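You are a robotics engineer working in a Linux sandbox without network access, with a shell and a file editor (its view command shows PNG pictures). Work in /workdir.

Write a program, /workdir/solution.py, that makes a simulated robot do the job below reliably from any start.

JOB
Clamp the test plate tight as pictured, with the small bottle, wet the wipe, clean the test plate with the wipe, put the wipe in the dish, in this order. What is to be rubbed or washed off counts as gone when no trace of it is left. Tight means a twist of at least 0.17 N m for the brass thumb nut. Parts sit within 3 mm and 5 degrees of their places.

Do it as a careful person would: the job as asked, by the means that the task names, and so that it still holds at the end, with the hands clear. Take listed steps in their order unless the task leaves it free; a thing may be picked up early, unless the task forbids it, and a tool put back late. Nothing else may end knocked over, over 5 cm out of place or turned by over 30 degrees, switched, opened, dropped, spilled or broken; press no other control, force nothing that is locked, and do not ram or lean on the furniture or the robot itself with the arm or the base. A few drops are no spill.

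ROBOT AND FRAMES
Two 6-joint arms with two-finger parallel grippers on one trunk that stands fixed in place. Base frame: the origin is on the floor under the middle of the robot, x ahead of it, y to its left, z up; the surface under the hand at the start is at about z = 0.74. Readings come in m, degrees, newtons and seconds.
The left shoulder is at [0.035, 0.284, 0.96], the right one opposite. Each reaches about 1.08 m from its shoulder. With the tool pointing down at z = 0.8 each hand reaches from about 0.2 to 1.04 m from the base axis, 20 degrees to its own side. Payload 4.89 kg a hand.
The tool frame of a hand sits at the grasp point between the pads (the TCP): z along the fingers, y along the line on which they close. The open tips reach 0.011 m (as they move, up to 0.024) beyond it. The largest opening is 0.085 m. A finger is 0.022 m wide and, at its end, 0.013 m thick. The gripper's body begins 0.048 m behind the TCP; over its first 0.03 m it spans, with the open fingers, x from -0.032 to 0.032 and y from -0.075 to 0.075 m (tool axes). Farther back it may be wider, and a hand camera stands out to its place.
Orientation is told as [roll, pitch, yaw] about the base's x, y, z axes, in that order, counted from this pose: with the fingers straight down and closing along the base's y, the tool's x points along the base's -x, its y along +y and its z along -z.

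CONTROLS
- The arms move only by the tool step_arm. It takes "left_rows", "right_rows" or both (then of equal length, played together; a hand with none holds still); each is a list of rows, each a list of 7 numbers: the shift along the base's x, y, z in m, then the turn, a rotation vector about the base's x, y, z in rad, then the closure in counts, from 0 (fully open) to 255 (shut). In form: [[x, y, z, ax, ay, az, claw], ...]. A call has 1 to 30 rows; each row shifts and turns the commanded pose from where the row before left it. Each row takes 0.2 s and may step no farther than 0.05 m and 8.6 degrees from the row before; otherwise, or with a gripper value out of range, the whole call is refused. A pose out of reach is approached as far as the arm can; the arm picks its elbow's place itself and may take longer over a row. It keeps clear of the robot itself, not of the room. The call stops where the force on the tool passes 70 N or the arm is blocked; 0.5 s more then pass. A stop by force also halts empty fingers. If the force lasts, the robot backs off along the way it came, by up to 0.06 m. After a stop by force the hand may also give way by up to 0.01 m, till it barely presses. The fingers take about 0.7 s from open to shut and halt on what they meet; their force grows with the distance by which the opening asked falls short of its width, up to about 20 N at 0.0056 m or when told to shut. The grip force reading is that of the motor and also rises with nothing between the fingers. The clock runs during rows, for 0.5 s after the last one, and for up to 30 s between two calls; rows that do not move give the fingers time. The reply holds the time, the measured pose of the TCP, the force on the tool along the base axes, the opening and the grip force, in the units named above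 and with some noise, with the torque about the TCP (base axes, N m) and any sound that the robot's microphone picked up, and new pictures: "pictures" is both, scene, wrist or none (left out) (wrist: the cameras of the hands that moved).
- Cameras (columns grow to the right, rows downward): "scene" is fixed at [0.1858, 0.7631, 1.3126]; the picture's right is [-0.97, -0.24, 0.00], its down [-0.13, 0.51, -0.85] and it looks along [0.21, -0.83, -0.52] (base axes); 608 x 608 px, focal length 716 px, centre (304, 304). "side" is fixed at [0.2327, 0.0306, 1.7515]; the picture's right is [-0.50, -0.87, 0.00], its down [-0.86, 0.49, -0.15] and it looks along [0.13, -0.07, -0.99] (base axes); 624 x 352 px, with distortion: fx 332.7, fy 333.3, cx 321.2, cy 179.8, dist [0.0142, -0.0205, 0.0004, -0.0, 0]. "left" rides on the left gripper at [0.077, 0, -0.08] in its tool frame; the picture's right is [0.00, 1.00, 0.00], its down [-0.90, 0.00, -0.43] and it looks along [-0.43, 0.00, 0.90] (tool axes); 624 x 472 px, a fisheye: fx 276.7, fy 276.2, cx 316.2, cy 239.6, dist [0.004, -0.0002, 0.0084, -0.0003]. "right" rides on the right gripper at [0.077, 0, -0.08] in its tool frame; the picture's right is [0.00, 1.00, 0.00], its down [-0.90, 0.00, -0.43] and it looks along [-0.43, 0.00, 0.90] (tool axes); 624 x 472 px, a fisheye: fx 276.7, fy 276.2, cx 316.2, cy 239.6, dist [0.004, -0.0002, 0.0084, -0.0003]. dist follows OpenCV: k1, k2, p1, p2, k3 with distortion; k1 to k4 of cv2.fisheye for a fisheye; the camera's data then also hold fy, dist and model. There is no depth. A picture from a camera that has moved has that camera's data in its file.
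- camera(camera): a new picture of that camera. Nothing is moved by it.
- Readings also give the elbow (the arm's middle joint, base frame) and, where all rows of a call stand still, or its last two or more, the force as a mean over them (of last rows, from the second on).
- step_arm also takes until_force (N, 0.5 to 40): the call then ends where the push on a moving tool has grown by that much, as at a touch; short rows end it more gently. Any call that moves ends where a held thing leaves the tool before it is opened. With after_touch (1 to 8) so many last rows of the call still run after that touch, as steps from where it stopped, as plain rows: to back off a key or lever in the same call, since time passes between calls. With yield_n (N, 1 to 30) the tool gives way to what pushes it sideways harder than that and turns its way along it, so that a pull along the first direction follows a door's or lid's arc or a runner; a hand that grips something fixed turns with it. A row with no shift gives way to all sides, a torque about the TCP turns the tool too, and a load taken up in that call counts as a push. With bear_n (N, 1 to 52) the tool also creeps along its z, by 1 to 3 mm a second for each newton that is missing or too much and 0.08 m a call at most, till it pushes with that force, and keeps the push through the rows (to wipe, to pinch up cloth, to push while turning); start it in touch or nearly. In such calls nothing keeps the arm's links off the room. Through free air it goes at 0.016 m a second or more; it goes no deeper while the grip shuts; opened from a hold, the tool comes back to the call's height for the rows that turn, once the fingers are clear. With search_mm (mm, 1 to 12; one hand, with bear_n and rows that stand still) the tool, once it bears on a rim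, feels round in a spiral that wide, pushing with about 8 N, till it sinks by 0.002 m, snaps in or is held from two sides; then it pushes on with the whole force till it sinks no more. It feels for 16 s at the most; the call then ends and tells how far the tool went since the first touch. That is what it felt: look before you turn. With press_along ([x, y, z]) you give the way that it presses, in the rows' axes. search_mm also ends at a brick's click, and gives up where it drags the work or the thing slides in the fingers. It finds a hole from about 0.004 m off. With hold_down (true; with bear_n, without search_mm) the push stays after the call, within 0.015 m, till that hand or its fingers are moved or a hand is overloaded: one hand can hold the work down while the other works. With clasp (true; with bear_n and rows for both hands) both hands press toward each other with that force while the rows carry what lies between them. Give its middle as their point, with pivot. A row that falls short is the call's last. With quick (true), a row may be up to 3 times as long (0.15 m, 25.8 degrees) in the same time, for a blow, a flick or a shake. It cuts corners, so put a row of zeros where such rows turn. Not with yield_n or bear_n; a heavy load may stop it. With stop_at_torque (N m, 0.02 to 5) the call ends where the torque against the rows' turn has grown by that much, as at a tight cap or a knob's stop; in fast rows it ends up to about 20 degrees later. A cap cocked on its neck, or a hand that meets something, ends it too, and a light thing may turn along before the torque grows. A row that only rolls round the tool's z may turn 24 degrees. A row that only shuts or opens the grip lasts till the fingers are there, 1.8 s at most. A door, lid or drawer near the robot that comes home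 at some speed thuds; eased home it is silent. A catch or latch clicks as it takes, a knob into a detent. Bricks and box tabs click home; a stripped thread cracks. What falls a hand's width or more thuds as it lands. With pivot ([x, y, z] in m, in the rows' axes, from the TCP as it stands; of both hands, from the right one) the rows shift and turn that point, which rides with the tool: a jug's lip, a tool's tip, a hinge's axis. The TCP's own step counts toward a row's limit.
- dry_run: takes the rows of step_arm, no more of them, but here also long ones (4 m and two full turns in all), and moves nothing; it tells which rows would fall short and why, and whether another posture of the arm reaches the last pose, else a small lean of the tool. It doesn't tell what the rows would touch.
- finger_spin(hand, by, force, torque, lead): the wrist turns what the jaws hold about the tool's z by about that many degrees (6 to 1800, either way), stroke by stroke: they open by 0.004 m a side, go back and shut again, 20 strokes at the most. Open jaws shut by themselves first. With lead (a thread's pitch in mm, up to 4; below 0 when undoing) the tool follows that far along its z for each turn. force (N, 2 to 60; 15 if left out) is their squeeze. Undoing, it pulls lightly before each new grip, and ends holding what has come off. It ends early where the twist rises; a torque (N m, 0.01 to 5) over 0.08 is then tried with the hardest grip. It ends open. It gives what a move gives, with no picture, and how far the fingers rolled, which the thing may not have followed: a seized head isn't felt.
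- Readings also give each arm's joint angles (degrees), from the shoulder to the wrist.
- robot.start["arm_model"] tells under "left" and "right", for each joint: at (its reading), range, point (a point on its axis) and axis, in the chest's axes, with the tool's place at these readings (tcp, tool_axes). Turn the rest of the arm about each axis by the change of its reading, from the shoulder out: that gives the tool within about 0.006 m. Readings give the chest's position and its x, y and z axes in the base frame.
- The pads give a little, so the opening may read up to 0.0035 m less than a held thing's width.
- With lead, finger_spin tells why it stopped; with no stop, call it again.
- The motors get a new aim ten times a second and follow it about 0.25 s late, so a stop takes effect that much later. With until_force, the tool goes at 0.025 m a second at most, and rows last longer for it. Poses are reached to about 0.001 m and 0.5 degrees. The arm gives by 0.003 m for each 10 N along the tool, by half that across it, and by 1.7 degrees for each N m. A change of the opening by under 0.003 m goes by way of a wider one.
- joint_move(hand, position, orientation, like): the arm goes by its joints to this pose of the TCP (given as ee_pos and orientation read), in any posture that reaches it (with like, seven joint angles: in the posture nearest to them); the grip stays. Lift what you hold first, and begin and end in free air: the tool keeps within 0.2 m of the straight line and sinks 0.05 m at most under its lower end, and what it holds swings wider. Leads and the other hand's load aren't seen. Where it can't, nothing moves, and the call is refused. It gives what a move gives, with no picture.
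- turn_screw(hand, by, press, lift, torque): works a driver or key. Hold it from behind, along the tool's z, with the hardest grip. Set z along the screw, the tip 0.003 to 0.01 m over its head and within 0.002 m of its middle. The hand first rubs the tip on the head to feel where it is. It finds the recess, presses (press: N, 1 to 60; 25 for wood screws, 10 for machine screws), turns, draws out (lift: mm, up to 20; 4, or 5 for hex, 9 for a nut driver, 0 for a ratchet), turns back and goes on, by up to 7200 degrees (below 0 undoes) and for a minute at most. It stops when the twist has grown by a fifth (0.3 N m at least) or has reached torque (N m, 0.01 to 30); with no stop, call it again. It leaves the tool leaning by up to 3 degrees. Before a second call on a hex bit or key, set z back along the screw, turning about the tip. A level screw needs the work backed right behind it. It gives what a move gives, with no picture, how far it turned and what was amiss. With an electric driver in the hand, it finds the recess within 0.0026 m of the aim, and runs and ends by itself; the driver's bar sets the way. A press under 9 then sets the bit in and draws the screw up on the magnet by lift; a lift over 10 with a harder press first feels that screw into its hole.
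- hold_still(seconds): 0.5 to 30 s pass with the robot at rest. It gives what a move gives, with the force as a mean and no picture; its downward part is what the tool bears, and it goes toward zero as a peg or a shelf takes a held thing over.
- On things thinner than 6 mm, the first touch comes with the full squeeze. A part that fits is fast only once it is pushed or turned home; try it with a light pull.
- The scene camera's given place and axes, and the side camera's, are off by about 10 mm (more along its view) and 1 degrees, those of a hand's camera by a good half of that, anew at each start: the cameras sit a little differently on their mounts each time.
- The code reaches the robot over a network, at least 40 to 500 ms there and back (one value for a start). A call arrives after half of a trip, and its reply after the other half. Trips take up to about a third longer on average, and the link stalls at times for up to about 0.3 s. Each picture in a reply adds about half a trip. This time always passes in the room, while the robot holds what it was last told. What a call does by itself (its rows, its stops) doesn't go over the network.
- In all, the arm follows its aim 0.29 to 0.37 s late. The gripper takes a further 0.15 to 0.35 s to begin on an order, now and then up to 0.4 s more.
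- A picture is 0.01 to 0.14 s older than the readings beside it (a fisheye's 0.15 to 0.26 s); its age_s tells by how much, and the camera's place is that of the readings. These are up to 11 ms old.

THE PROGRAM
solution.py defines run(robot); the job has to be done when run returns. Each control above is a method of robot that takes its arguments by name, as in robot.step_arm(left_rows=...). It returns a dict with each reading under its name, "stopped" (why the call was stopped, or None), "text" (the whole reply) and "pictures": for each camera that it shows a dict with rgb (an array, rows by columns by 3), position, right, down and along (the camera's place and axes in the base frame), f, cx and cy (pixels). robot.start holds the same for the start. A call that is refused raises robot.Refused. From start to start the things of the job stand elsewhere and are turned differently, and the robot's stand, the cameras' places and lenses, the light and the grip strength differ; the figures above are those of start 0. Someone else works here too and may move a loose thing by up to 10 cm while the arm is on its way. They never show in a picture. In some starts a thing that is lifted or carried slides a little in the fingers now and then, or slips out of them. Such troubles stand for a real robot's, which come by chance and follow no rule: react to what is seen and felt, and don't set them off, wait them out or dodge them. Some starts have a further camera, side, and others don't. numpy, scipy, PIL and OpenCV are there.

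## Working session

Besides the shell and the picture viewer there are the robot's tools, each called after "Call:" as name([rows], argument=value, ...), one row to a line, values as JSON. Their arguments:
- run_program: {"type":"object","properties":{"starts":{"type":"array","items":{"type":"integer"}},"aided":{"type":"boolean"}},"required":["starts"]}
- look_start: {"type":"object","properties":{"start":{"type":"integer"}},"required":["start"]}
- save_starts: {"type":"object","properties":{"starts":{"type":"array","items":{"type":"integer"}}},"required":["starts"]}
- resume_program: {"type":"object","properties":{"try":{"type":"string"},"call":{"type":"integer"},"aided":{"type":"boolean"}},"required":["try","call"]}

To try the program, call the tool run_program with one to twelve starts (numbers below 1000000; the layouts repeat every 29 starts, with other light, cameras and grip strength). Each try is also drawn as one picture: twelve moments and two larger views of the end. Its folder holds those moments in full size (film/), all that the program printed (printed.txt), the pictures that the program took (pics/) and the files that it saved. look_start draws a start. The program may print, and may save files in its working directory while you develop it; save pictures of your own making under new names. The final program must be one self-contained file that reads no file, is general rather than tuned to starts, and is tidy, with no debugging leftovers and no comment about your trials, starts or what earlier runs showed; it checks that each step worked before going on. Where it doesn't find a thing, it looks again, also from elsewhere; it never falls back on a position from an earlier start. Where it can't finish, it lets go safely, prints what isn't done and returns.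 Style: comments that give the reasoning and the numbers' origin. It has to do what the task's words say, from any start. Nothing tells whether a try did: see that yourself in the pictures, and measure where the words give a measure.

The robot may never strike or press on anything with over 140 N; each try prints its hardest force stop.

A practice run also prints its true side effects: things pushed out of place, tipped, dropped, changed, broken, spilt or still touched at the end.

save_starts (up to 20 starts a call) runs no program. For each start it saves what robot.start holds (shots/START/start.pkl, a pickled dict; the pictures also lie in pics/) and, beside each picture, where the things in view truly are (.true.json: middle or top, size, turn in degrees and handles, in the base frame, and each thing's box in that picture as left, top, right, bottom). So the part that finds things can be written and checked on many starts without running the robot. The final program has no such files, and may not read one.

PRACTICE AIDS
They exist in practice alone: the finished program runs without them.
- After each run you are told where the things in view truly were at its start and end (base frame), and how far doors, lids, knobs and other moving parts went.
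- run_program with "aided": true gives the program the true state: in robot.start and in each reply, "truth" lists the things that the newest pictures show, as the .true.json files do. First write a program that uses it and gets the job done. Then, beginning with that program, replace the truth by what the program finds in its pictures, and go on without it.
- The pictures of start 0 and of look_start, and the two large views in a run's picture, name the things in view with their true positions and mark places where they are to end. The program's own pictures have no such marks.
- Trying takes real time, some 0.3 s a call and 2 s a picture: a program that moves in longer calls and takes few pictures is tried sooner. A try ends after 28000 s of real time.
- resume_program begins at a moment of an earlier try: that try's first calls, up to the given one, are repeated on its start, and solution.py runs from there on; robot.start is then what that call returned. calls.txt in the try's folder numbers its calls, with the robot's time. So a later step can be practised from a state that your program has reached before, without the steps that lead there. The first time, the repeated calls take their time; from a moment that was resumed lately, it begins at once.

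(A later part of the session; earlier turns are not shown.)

```bash
cd /workdir && ls && ls dev runs && cat dev/lib0.py dev/cam.py dev/tr.py dev/kin.py dev/lay.py dev/mont.py
```

```text
dev
pics
runs
shots
solution.py
start0
truth.txt
dev:
cal1.py
cam.py
e1.py
e10.py
e11.py
e12.py
e13.py
e14.py
e15.py
e16.py
e2.py
e3.py
e4.py
e5.py
e6.py
e7.py
e8.py
e9.py
kin.py
lay.py
lib0.py
m2.py
m3.py
mont.py
pl.py
tr.py

runs:
003_start0
004_start3
005_start3
006_start3
007_start3
008_start3
009_start3
010_start3
011_start3
012_start3
013_start3
014_start3
015_start3
016_start3
017_start3
018_start3
019_start3
020_start3
021_start3
022_start3
023_start3
024_start3
025_start0
025_start11
026_start0
026_start11
027_start3
import numpy as np, cv2, pickle, time
from scipy.spatial.transform import Rotation as Rot
R0=np.diag([-1.,1.,-1.])
def ori(r,p,y): return Rot.from_euler('xyz',[r,p,y],degrees=True).as_matrix()@R0
def rpy(R): return Rot.from_matrix(R@R0).as_euler('xyz',degrees=True)
class X:
    def __init__(s,robot):
        s.r=robot; s.last=robot.start; s.claw={'left':0,'right':0}; s.log=[]; s.cmd={}
        if 'left_ee_pos' not in s.last: s.last=robot.hold_still(seconds=0.5)
    def pose(s,h): return np.array(s.last[h+'_ee_pos']),ori(*s.last[h+'_orientation'])
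    def keep(s,o,tag='',h=None):
        if tag in('still','go') and not o.get('stopped') and 'sound' not in o['text']: h=None
        if 'left_ee_pos' in o or 'right_ee_pos' in o: s.last={**s.last,**o}
        if h: print(tag,'t',o.get('time'),o.get(h+'_ee_pos'),o.get(h+'_orientation'),'F',o.get(h+'_ft_force'),'T',o.get(h+'_wrist_torque'),'op',o.get(h+'_opening'),o.get(h+'_finger_force'),'stop',(o.get('stopped') or '')[:200],[l for l in o['text'].split('\n') if not l.startswith(('left_','right_','time','chest','truth','left joints','right joints','stopped'))])
        return o
    def rows(s,h,rows,tag='',**k):
        c,R=s.cmd.get(h) or s.pose(h)
        for r in rows: c=c+np.array(r[:3]); R=Rot.from_rotvec(r[3:6]).as_matrix()@R
        o=s.keep(s.r.step_arm(**{h+'_rows':[list(map(float,r)) for r in rows]},**k),tag,h)
        s.cmd[h]=None if o['stopped'] or 'bear_n' in k or 'yield_n' in k or 'pivot' in k else (c,R)
        return o
    def go(s,h,p=None,R=None,claw=None,step=0.04,tag='go',**k):
        p0,Rc=s.cmd.get(h) or s.pose(h)
        if claw is not None: s.claw[h]=claw
        d=np.zeros(3) if p is None else np.array(p)-p0
        w=np.zeros(3) if R is None else Rot.from_matrix(R@Rc.T).as_rotvec()
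        n=int(max(1,np.ceil(np.linalg.norm(d)/step),np.ceil(np.linalg.norm(w)/0.14)))
        rows=[[*(d/n),*(w/n),s.claw[h]]]*n
        while rows:
            o=s.rows(h,rows[:30],tag,**k); rows=rows[30:]
            if o['stopped']: break
        return o
    def by(s,h,d,**k): return s.go(h,(s.cmd.get(h) or s.pose(h))[0]+np.array(d),**k)
    def grip(s,h,c):
        s.claw[h]=c; return s.rows(h,[[0]*6+[c]],'grip')
    def pic(s,h,name=None):
        o=s.r.camera(camera=h); p=o['pictures'][h]
        s.log.append(dict(name=name,cam=h,pic=p,pose=s.pose(h) if h in s.claw else None,truth=o.get('truth')))
        pickle.dump(s.log,open('log.pkl','wb'))
        return p
def _still(s,h,n=1): return s.rows(h,[[0]*6+[s.claw[h]]]*n,'still')
X.still=_still
def _fine(s,h,p,R,tol=0.0002,tries=6):
    s.go(h,p,R); s.still(h)
    for i in range(tries):
        p0,Rc=s.pose(h); d=np.array(p)-p0; w=Rot.from_matrix(R@Rc.T).as_rotvec()
        if np.linalg.norm(d[:2])<tol and abs(d[2])<0.0006 and np.linalg.norm(w)<0.003: break
        s.rows(h,[[*d,*w,s.claw[h]],[0]*6+[s.claw[h]],[0]*6+[s.claw[h]]],'fine')
X.fine=_fine
def _truth(s,name,h='left',near=None):
    s.pic(h); t=[t for t in s.log[-1]['truth'] if t['name']==name]
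    if near is not None: t.sort(key=lambda t:np.hypot(*(np.array(t['centre'][:2])-near)))
    print('truth',name,t[0]['centre'],t[0].get('yaw'),t[0].get('tilt')); return t[0]
X.truth=_truth
def uv(yaw): a=np.radians(yaw); return np.array([np.cos(a),np.sin(a),0]),np.array([-np.sin(a),np.cos(a),0])
import numpy as np, cv2, json, pickle
from PIL import Image
class Cam:
    def __init__(s,p):
        s.rgb=p.get('rgb'); s.C=np.array(p['position'],float)
        R=np.array([p['right'],p['down'],p['along']],float).T
        u,_,vt=np.linalg.svd(R); s.R=u@vt
        s.f=np.array([p['f'],p.get('fy',p['f'])]); s.c=np.array([p['cx'],p['cy']])
        s.model=p.get('model'); s.k=p.get('dist')
    def px(s,P):
        q=(np.asarray(P,float)-s.C)@s.R
        r=np.hypot(q[...,0],q[...,1])+1e-12
        if s.model=='fisheye':
            t=np.arctan2(r,q[...,2]);k=s.k;t2=t*t
            d=t*(1+t2*(k[0]+t2*(k[1]+t2*(k[2]+t2*k[3]))))
            return q[...,:2]*(d/r)[...,None]*s.f+s.c
        x=q[...,:2]/q[...,2:]
        if s.model=='radial':
            r2=(x**2).sum(-1,keepdims=True);x=x*(1+s.k[0]*r2+s.k[1]*r2*r2)
        return x*s.f+s.c
    def ortho(s,c,yaw,w,h,z,res=0.0005):
        a=np.radians(yaw);ex=np.array([np.cos(a),np.sin(a),0]);ey=np.array([-np.sin(a),np.cos(a),0])
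        u=(np.arange(int(w/res))+.5)*res-w/2;v=h/2-(np.arange(int(h/res))+.5)*res
        P=np.array([c[0],c[1],z])+u[None,:,None]*ex+v[:,None,None]*ey
        m=s.px(P).astype(np.float32)
        return cv2.remap(s.rgb,m[...,0],m[...,1],cv2.INTER_CUBIC)
def load(f):
    p=json.load(open(f[:-4]+'.json'));p['rgb']=np.array(Image.open(f).convert('RGB'));return p
import json,glob,pickle
def truth(s):
    th={}
    for f in glob.glob(f'/workdir/shots/{s}/pics/*.true.json'):
        for t in json.load(open(f))['things']:
            c=t.get('centre',t.get('top'))
            th[(t['name'],tuple(c))]=t
    out={}
    for (n,c),t in sorted(th.items()): out.setdefault(n,[]).append(t)
    return out
def start(s): return pickle.load(open(f'/workdir/shots/{s}/start.pkl','rb'))
import numpy as np
from scipy.spatial.transform import Rotation as Rot
class Kin:
    def __init__(s,start,h):
        m=start['arm_model'][h]; A=np.array(start['chest axes'],float).T; o=np.array(start['chest position'],float)
        s.use=[i for i,a in enumerate(m['axis']) if np.linalg.norm(a)>.5]
        g=lambda k:np.array(m[k],float)[s.use]
        s.q0=np.radians(g('at')); s.lim=np.radians(g('range')); s.pt=g('point')@A.T+o
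        s.ax=g('axis')@A.T; s.ax/=np.linalg.norm(s.ax,axis=1,keepdims=True)
        s.tcp=A@np.array(m['tcp'])+o; u,_,vt=np.linalg.svd(A@np.array(m['tool_axes']).T); s.R=u@vt
    def fk(s,q):
        R=np.eye(3); t=np.zeros(3); P=[];W=[]
        for a,p,d in zip(s.ax,s.pt,q-s.q0):
            P.append(R@p+t); W.append(R@a)
            K=np.array([[0,-a[2],a[1]],[a[2],0,-a[0]],[-a[1],a[0],0]]); Q=np.eye(3)+np.sin(d)*K+(1-np.cos(d))*K@K
            t=t+R@(p-Q@p); R=R@Q
        return R@s.tcp+t,R@s.R,np.array(P),np.array(W)
    def ik(s,p,R,q):
        q=q.copy()
        for _ in range(30):
            c,Rc,P,W=s.fk(q); e=np.r_[p-c,Rot.from_matrix(R@Rc.T).as_rotvec()]
            if np.abs(e).max()<1e-4: return q
            J=np.r_[np.cross(W,c-P).T,W.T]
            d=J.T@np.linalg.solve(J@J.T+1e-5*np.eye(6),e); q+=d*min(1,.5/np.abs(d).max())
        return None
import sys; sys.path.insert(0,'/workdir/dev')
from tr import *; import numpy as np, cv2
from mont import mont
def base(s):
    T=truth(s); w=T['wipe'][0]; c=np.array(w['corners'])[:,:2]
    d=c[3]-c[0]; a=np.degrees(np.arctan2(d[1],d[0]))-8.3; a=(a+60)%90-60; a=round(a/45)*45
    r=np.radians(a); R=np.array([[np.cos(r),-np.sin(r)],[np.sin(r),np.cos(r)]])
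    return np.array(w['centre'][:2])+R@[.05,.211],a
if __name__=='__main__':
  ims=[]
  for s in range(int(sys.argv[1]),int(sys.argv[2])):
    T=truth(s); im=np.full((340,360,3),255,np.uint8); S=340
    P=lambda p:(int(180-p[1]*S),int(340-p[0]*S))
    def box(c,sz,yaw,col,fill=1):
        r=np.radians(yaw); R=np.array([[np.cos(r),-np.sin(r)],[np.sin(r),np.cos(r)]])
        q=np.array([P(np.array(c[:2])+R@[a*sz[0]/2,b*sz[1]/2]) for a,b in((1,1),(1,-1),(-1,-1),(-1,1))]); cv2.polylines(im,[q],True,col,fill,cv2.LINE_AA)
        return R
    b,a=base(s); box(b,[.2,.27],a,(0,90,60),2)
    for n,col in (('test plate',(0,0,255)),('head clamp bar',(120,120,120)),('tail clamp bar',(255,0,0)),('dish',(0,150,150)),('leaflet',(0,0,0)),('scrap tray',(200,180,0))):
        for t in T.get(n,[]):
            R=box(t['centre'],t['size'],t['yaw'],col)
            if n=='test plate': cv2.line(im,P(t['centre'][:2]+R@[-.1,.075]),P(t['centre'][:2]+R@[.1,.075]),col,3)
    for t in T['brass thumb nut']: cv2.circle(im,P(t['centre']),4,(220,150,0),-1)
    t=T['small bottle'][0]; cv2.circle(im,P(t['centre']),8,(200,0,200),1); r=np.radians(t['yaw']+90); cv2.line(im,P(t['centre']),P(t['centre'][:2]+.043*np.array([np.cos(r),np.sin(r)])),(200,0,200),2)
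    box(T['wipe'][0]['centre'],[.075,.075],a+8,(150,150,255))
    for y in(.42,-.42): cv2.circle(im,P((.06,y)),20,(0,0,0),1)
    st=start(s)
    for h in('left','right'): cv2.drawMarker(im,P(st[h+'_ee_pos']),(0,0,0),cv2.MARKER_CROSS,6)
    cv2.putText(im,str(s)+(' S' if 'side' in st['pictures'] else ''),(5,20),0,.6,(0,0,0),2); cv2.rectangle(im,(0,0),(359,339),(0,0,0)); ims.append(im)
  mont(ims,'/workdir/pics/m.png',5,1)
import sys,glob
from PIL import Image
def mont(files,out,cols=3,scale=1):
    ims=[Image.open(f).convert('RGB') if isinstance(f,str) else Image.fromarray(f) for f in files]
    ims=[i.resize((int(i.width*scale),int(i.height*scale)),Image.LANCZOS) for i in ims]
    w=max(i.width for i in ims);h=max(i.height for i in ims)
    W=Image.new('RGB',(w*min(cols,len(ims)),h*((len(ims)+cols-1)//cols)))
    for k,i in enumerate(ims): W.paste(i,((k%cols)*w,(k//cols)*h))
    W.save(out)
if __name__=='__main__':
    d=sys.argv[1]; fs=sorted(glob.glob(d+'/pics/*.png'))
    sel=eval('fs['+sys.argv[2]+']') if ':' in sys.argv[2] else [fs[int(i)] for i in sys.argv[2].split(',')]
    print(len(fs),[f.split('/')[-1] for f in sel])
    mont(sel,sys.argv[5] if len(sys.argv)>5 else '/workdir/pics/m.png',int(sys.argv[3]) if len(sys.argv)>3 else 3,float(sys.argv[4]) if len(sys.argv)>4 else 1)
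```

View /workdir/start0/pics/000_scene.png

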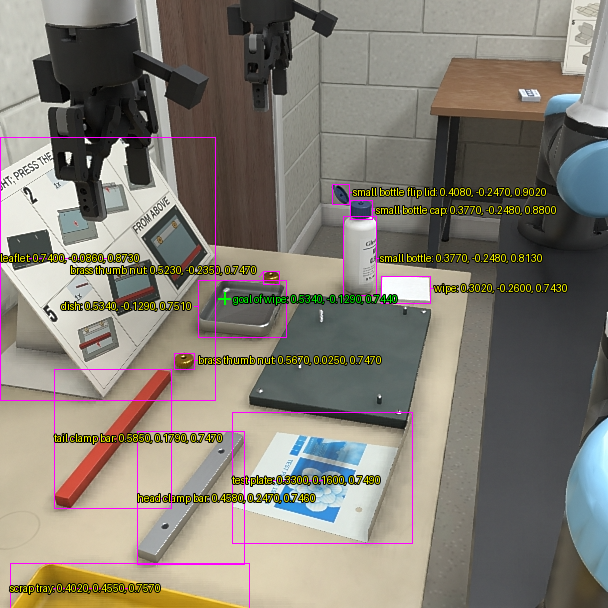

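```bash
cd /workdir && for i in 3 4 5 6 7; do echo "#### e$i"; cat dev/e$i.py; done; cat dev/cal1.py
```

```text
#### e3
def run(robot):
    x=X(robot); h='left'
    x.go('right',[0.4,-0.4,1.05])
    x.go(h,[0.42,0.209,0.83],ori(0,0,91)); x.grip(h,180);x.still(h)
    for d in ([.0002,0,0,0,0,0],[-.0002,0,0,0,0,0],[0,.0002,0,0,0,0],[0,0,0,0,0,.0015],[0,0,0,0,0,-.0015]):
        for i in range(7):
            o=robot.step_arm(left_rows=[d+[180],[0]*6+[180]]); x.keep(o); print(d,o['left_ee_pos'],o['left_orientation'],o['left_joint angles'])
    for i in range(3):
        t=x.truth('test plate'); u,v=uv(t['yaw']); p=np.array(t['centre'])+v*.075; p[2]=.766
        if np.linalg.norm(x.pose(h)[0]-p)<.002: break
        if i: x.by(h,[0,0,.03])
        x.go(h,p+[0,0,.03],ori(0,0,t['yaw']+180)); x.go(h,p); x.still(h)
    x.grip(h,255);x.still(h);x.pic(h,'plate')
    x.by(h,[0,0,0.06],step=0.01,tag='lift');x.still(h,3);x.truth('test plate'); x.pic('scene')
    x.go(h,[0.352+0.075,-0.049,0.756+0.021+0.0265+0.02],ori(0,0,90),tag='over');x.still(h);x.truth('test plate'); x.pic('scene')
#### e4
def run(robot):
    x=X(robot); h='left'
    c,Rc=x.pose(h)
    def mv(rows,tag):
        nonlocal c,Rc
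        for r in rows: c=c+np.array(r[:3]); Rc=Rot.from_rotvec(r[3:6]).as_matrix()@Rc
        o=x.keep(robot.step_arm(left_rows=[list(map(float,r))+[0] for r in rows+[[0]*6]*2]))
        p,R=x.pose(h); print(tag,np.round(np.sum(rows,0)[:3]*1e3,1),np.degrees(np.sum(rows,0)[3:]).round(2),'err',((p-c)*1e3).round(1),np.degrees(Rot.from_matrix(R@Rc.T).as_rotvec()).round(1))
    mv([[-.02,-.03,-.02,0,0,0]]*8,'big')
    for i in range(3):
        mv([[0,0,.005,0,0,0],[0,0,-.005,0,0,0]],'updown')
    for i in range(6):
        mv([[.0002,0,.005,0,0,0],[0,0,-.005,0,0,0]],'updown+')
    for i in range(6):
        mv([[.003,.003,.003,0,0,0],[-.003+.0002,-.003,-.003,0,0,0]],'diag+')
    for i in range(5):
        mv([[.003,.003,.003,.03,.03,.03],[-.003,-.003,-.003,-.03,-.03,-.03+.002]],'diagrot+')
    for s in (.0015,.003,.01):
        for sg in(1,1,-1,-1): mv([[sg*s,0,0,0,0,0]],'x')
    for i in range(8): mv([[.0003,0,0,0,0,0]],'x')
    for i in range(8): mv([[-.0003,0,0,0,0,0]],'x')
    for i in range(3): mv([[0,0,-.002,0,0,0]]*3,'down')
#### e5
def run(robot):
    x=X(robot); h='left'; x.claw[h]=255
    x.go(h,[0.3522+0.054+0.0200,-0.0496,0.756+0.021+0.0255+0.003],ori(0,0,90));x.still(h);x.truth('test plate')
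    x.by(h,[0,0,-0.008],step=.001,until_force=3,tag='in');x.truth('test plate')
    x.by(h,[0,0,-0.02],step=.002,until_force=3,tag='in2');x.truth('test plate')
    x.grip(h,200);x.by(h,[0,0,.06]);x.truth('test plate')
    x.grip(h,130)
    x.go(h,[0.461,0.255,0.83],ori(0,0,88))
    t=x.truth('head clamp bar'); p=np.array(t['centre']); p[2]=.7665
    x.go(h,p+[0,0,.03],ori(0,0,t['yaw']+180)); x.go(h,p); x.still(h); x.truth('head clamp bar')
    x.grip(h,255);x.by(h,[0,0,0.06],step=0.01,tag='lift');x.still(h,3);x.truth('head clamp bar')
    x.go(h,[0.3522+0.054,-0.049,0.756+0.021+0.0265+0.02],ori(0,0,90),tag='over');x.still(h);x.truth('head clamp bar')
#### e6
def run(robot):
    x=X(robot); h='left'; x.claw[h]=255
    x.go(h,[0.3522+0.054,-0.0478,0.756+0.021+0.0265+0.003],ori(0,0,90));x.still(h);x.truth('head clamp bar')
    x.by(h,[0,0,-0.008],step=.001,until_force=3,tag='in');x.truth('head clamp bar')
    x.by(h,[0,0,-0.02],step=.002,until_force=5,tag='in2');x.truth('head clamp bar')
    x.grip(h,165);x.by(h,[0,0,.06]);x.truth('head clamp bar')
    x.grip(h,130)
    x.go(h,[0.582,0.122,0.83],ori(0,0,0))
    t=x.truth('brass thumb nut',near=(.582,.122)); p=np.array(t['centre']); p[2]=.767
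    x.go(h,p+[0,0,.03],ori(0,0,0)); x.go(h,p); x.still(h); x.truth('brass thumb nut',near=(.582,.122))
    x.grip(h,255);x.by(h,[0,0,0.06],step=0.01,tag='lift');x.still(h,3);x.truth('brass thumb nut',near=(.582,.122))
    x.go(h,[0.3522+0.054,0.011,0.756+0.021+0.027+0.02],ori(0,0,0),tag='over');x.still(h);x.truth('brass thumb nut',near=(.4,0))
    x.by(h,[0,0,-.017]);x.still(h);x.truth('brass thumb nut',near=(.4,0))
    x.by(h,[0,0,-0.012],step=.001,until_force=3,tag='in');x.truth('brass thumb nut',near=(.4,0))
    x.keep(robot.finger_spin(hand=h,by=720,lead=1.0,torque=0.25),'spin',h);x.truth('brass thumb nut',near=(.4,0))
#### e7
def spin(x,h,near,n=6):
    for i in range(n):
        o=x.keep(x.r.finger_spin(hand=h,by=720,lead=1.0,torque=0.25),'spin',h);x.truth('brass thumb nut',h,near=near); print(o['text'].split('chest axes')[1][55:400], o['stopped'])
        x.cmd={}
        if o['stopped'] or len(o['text'].split('strokes')[1])>6: break
def run(robot):
    x=X(robot); h='left'; x.claw[h]=143
    x.by(h,[0,0,.0035])
    spin(x,h,(.4,0))
    x.by(h,[0,0,.06]);x.grip(h,135); x.go(h,R=ori(0,0,-90)); x.go(h,R=ori(0,0,0)); x.go(h,[0.523,0.138,0.83],ori(0,0,95))
    t=x.truth('tail clamp bar'); p=np.array(t['centre']); p[2]=.7675
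    x.go(h,p+[0,0,.03],ori(0,0,t['yaw']+180)); x.go(h,p); x.still(h); x.truth('tail clamp bar')
    x.grip(h,255);x.by(h,[0,0,0.06],step=0.01,tag='lift');x.still(h,3);x.truth('tail clamp bar')
    x.go(h,[0.3522-0.063,-0.049,0.756+0.0115+0.0275+0.02],ori(0,0,90),tag='over');x.still(h);x.truth('tail clamp bar')
    x.by(h,[0,0,-.017]);x.still(h);x.truth('tail clamp bar')
    x.by(h,[0,0,-0.02],step=.001,until_force=3,tag='in');x.truth('tail clamp bar')
import sys,pickle
from cam import *
from scipy.spatial.transform import Rotation as Rot
from scipy.optimize import least_squares
from scipy.ndimage import map_coordinates
import copy
L=pickle.load(open(sys.argv[1],'rb'))
def fix(c,m):
    d=copy.copy(c); d.C=c.C+c.R@m[:3]; d.R=c.R@Rot.from_rotvec(m[3:6]).as_matrix(); 
    if len(m)>6: d.f=c.f*(1+m[6])
    return d
def edgepts(b,side,t):
    x,y,a,hx,hy,z=b[:6]
    ex=np.array([np.cos(a),np.sin(a),0]);ey=np.array([-np.sin(a),np.cos(a),0])
    n,u,h,l=[(ex,ey,hx,hy),(ey,ex,hy,hx),(-ex,ey,hx,hy),(-ey,ex,hy,hx)][side]
    return np.array([x,y,z])+n*h+u*(t[:,None]*l),n,u
def fingers(q):
    return ((q[:,1]>280)&(((q[:,0]<235)|(q[:,0]>395))))|(q[:,1]>400)|(np.hypot(q[:,0]-316,q[:,1]-240)>300)|(q[:,1]<6)
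def measure(c,b,W):
    g=c.rgb[...,0].astype(float); out=[]
    for side in range(4):
        t=np.linspace(-.94,.94,80);P,n,u=edgepts(b,side,t)
        if (c.C-P[0])@n>-0.01: continue
        q=c.px(P);tq=c.px(P+u*1e-3)-q;tq/=np.linalg.norm(tq,axis=1)[:,None];nq=tq[:,::-1]*[1,-1]
        nq*=np.sign(((c.px(P+n*1e-3)-q)*nq).sum(1))[:,None]
        s=np.arange(-W-3,W+3.01,.25)
        pr=0
        for o in(-1,0,1):
            S=q[:,None]+nq[:,None]*s[None,:,None]+tq[:,None]*o
            pr=pr+map_coordinates(g,[S[...,1],S[...,0]],order=1,mode='nearest')/3
        d=pr[:,8:]-pr[:,:-8];sd=s[4:-4];k=d[:,8:-8].argmax(1)+8
        idx=k[:,None]+np.arange(-8,9);w=np.take_along_axis(d,idx,1);pk=w[:,8].copy();w=np.clip(w-.4*pk[:,None],0,None)
        off=(w*sd[idx]).sum(1)/(w.sum(1)+1e-9)
        ok=(pk>25)&~fingers(q)
        out.append((side,t[ok],(q+nq*off[:,None])[ok],nq[ok]))
    return out
for h in('right','left'):
    cams=[Cam(l['pic']) for l in L if l['cam']==h]
    x=np.array([0.352,-0.06,0,.1,.135,.756, 0,0,0,0,0,0,0, 0,0.,0,0])
    for W in(20,10,4,2,2):
        obs=[measure(fix(c,x[6:13]),x[:6],W) for c in cams]
        def res(x,split=False):
            r=[]
            for c,ob in zip(cams,obs):
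                d=fix(c,x[6:13]);d.c=d.c+x[15:17];rr=[]
                for side,t,q,nq in ob:
                    P,n,u=edgepts(x,side,t)
                    v=P-d.C; m=np.cross(v,u);m/=np.linalg.norm(m,axis=1)[:,None];m*=np.sign(m@n)[:,None]
                    P=P+x[14]*(m-n-np.array([0,0,1]))
                    rr.append(((d.px(P)-q)*nq).sum(1)+x[13])
                r.append(np.concatenate(rr))
            return r if split else np.concatenate(r+[x[12:17]*np.array(eval(sys.argv[2]))])
        x=least_squares(res,x,loss='cauchy',f_scale=max(.3,W/8),x_scale=[1e-3]*13+[.1,1e-3,.3,.3]).x
    print(h,'base',x[:6].round(5),'mount mm',(x[6:9]*1e3).round(2),'deg',np.degrees(x[9:12]).round(2),'f,bias,r,c',x[12:].round(4))
    print([(len(r),np.median(abs(r)).round(2)) for r in res(x,True)])
    pickle.dump(x,open(f'/tmp/cal_{h}.pkl','wb'))
```

```bash
cd /workdir && python3 dev/lay.py 0 15 && cp pics/m.png pics/lay_a.png && python3 dev/lay.py 15 29 && cp pics/m.png pics/lay_b.png; ls shots/0 shots/0/pics; cat shots/0/pics/000_scene.true.json | head -c 3000
```

```text
shots/0:
pics
start.pkl

shots/0/pics:
000_left.json
000_left.png
000_left.true.json
000_right.json
000_right.png
000_right.true.json
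000_scene.json
000_scene.png
000_scene.true.json
000_side.json
000_side.png
000_side.true.json
{"time_s": 0.0, "things": [{"name": "test plate", "centre": [0.33, 0.16, 0.749], "size": [0.2, 0.15, 0.018], "yaw": 85.0, "tilt": 0, "foot_top_z": [0.74, 0.758], "box": [232, 412, 412, 543]}, {"name": "head clamp bar", "centre": [0.458, 0.247, 0.746], "size": [0.19, 0.022, 0.013], "yaw": 83.0, "tilt": 0, "foot_top_z": [0.74, 0.753], "box": [137, 431, 244, 564]}, {"name": "tail clamp bar", "centre": [0.585, 0.179, 0.747], "size": [0.24, 0.018, 0.015], "yaw": 88.0, "tilt": 0, "foot_top_z": [0.74, 0.755], "box": [54, 369, 171, 508]}, {"name": "brass thumb nut", "centre": [0.523, -0.235, 0.747], "size": [0.025, 0.025, 0.015], "yaw": -43.0, "tilt": 0, "foot_top_z": [0.74, 0.755], "box": [263, 271, 279, 284]}, {"name": "brass thumb nut", "centre": [0.567, 0.025, 0.747], "size": [0.025, 0.025, 0.015], "yaw": -173.0, "tilt": 0, "foot_top_z": [0.74, 0.755], "box": [174, 353, 194, 369]}, {"name": "small bottle", "centre": [0.377, -0.248, 0.813], "size": [0.05, 0.049, 0.146], "yaw": -88.0, "tilt": 0, "foot_top_z": [0.74, 0.886], "box": [343, 216, 376, 295]}, {"name": "wipe", "centre": [0.302, -0.26, 0.743], "corners": [[0.259, -0.228, 0.743], [0.27, -0.303, 0.743], [0.345, -0.292, 0.743], [0.334, -0.217, 0.743]], "top_z": 0.744, "box": [381, 276, 430, 303]}, {"name": "waste", "top": [0.534, -0.129, 0.744], "size": [0.124, 0.104], "yaw": -86.0}, {"name": "small bottle flip lid", "centre": [0.408, -0.247, 0.902], "handles": [[0.42, -0.247, 0.914]], "moves": "turns", "axis": [-0.03, 1.0, 0.0], "pivot": [0.394, -0.247, 0.89], "now": 130.0, "shut_open": [0.0, 140.0], "box": [332, 184, 349, 204]}, {"name": "small bottle cap", "centre": [0.377, -0.248, 0.88], "size": [0.032, 0.032, 0.019], "yaw":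 -88.0, "tilt": 0, "foot_top_z": [0.87, 0.889], "box": [350, 200, 372, 219]}, {"name": "dish", "centre": [0.534, -0.129, 0.751], "size": [0.13, 0.11, 0.022], "yaw": -86.0, "tilt": 0, "foot_top_z": [0.74, 0.762], "box": [198, 280, 286, 337]}, {"name": "leaflet", "centre": [0.74, -0.086, 0.873], "size": [0.42, 0.193, 0.265], "yaw": -89.0, "tilt": 0, "foot_top_z": [0.74, 1.005], "box": [0, 137, 215, 400]}, {"name": "scrap tray", "centre": [0.402, 0.455, 0.757], "size": [0.13, 0.29, 0.035], "yaw": -90.0, "tilt": 0, "foot_top_z": [0.74, 0.775], "box": [10, 563, 249, 608]}]}
```

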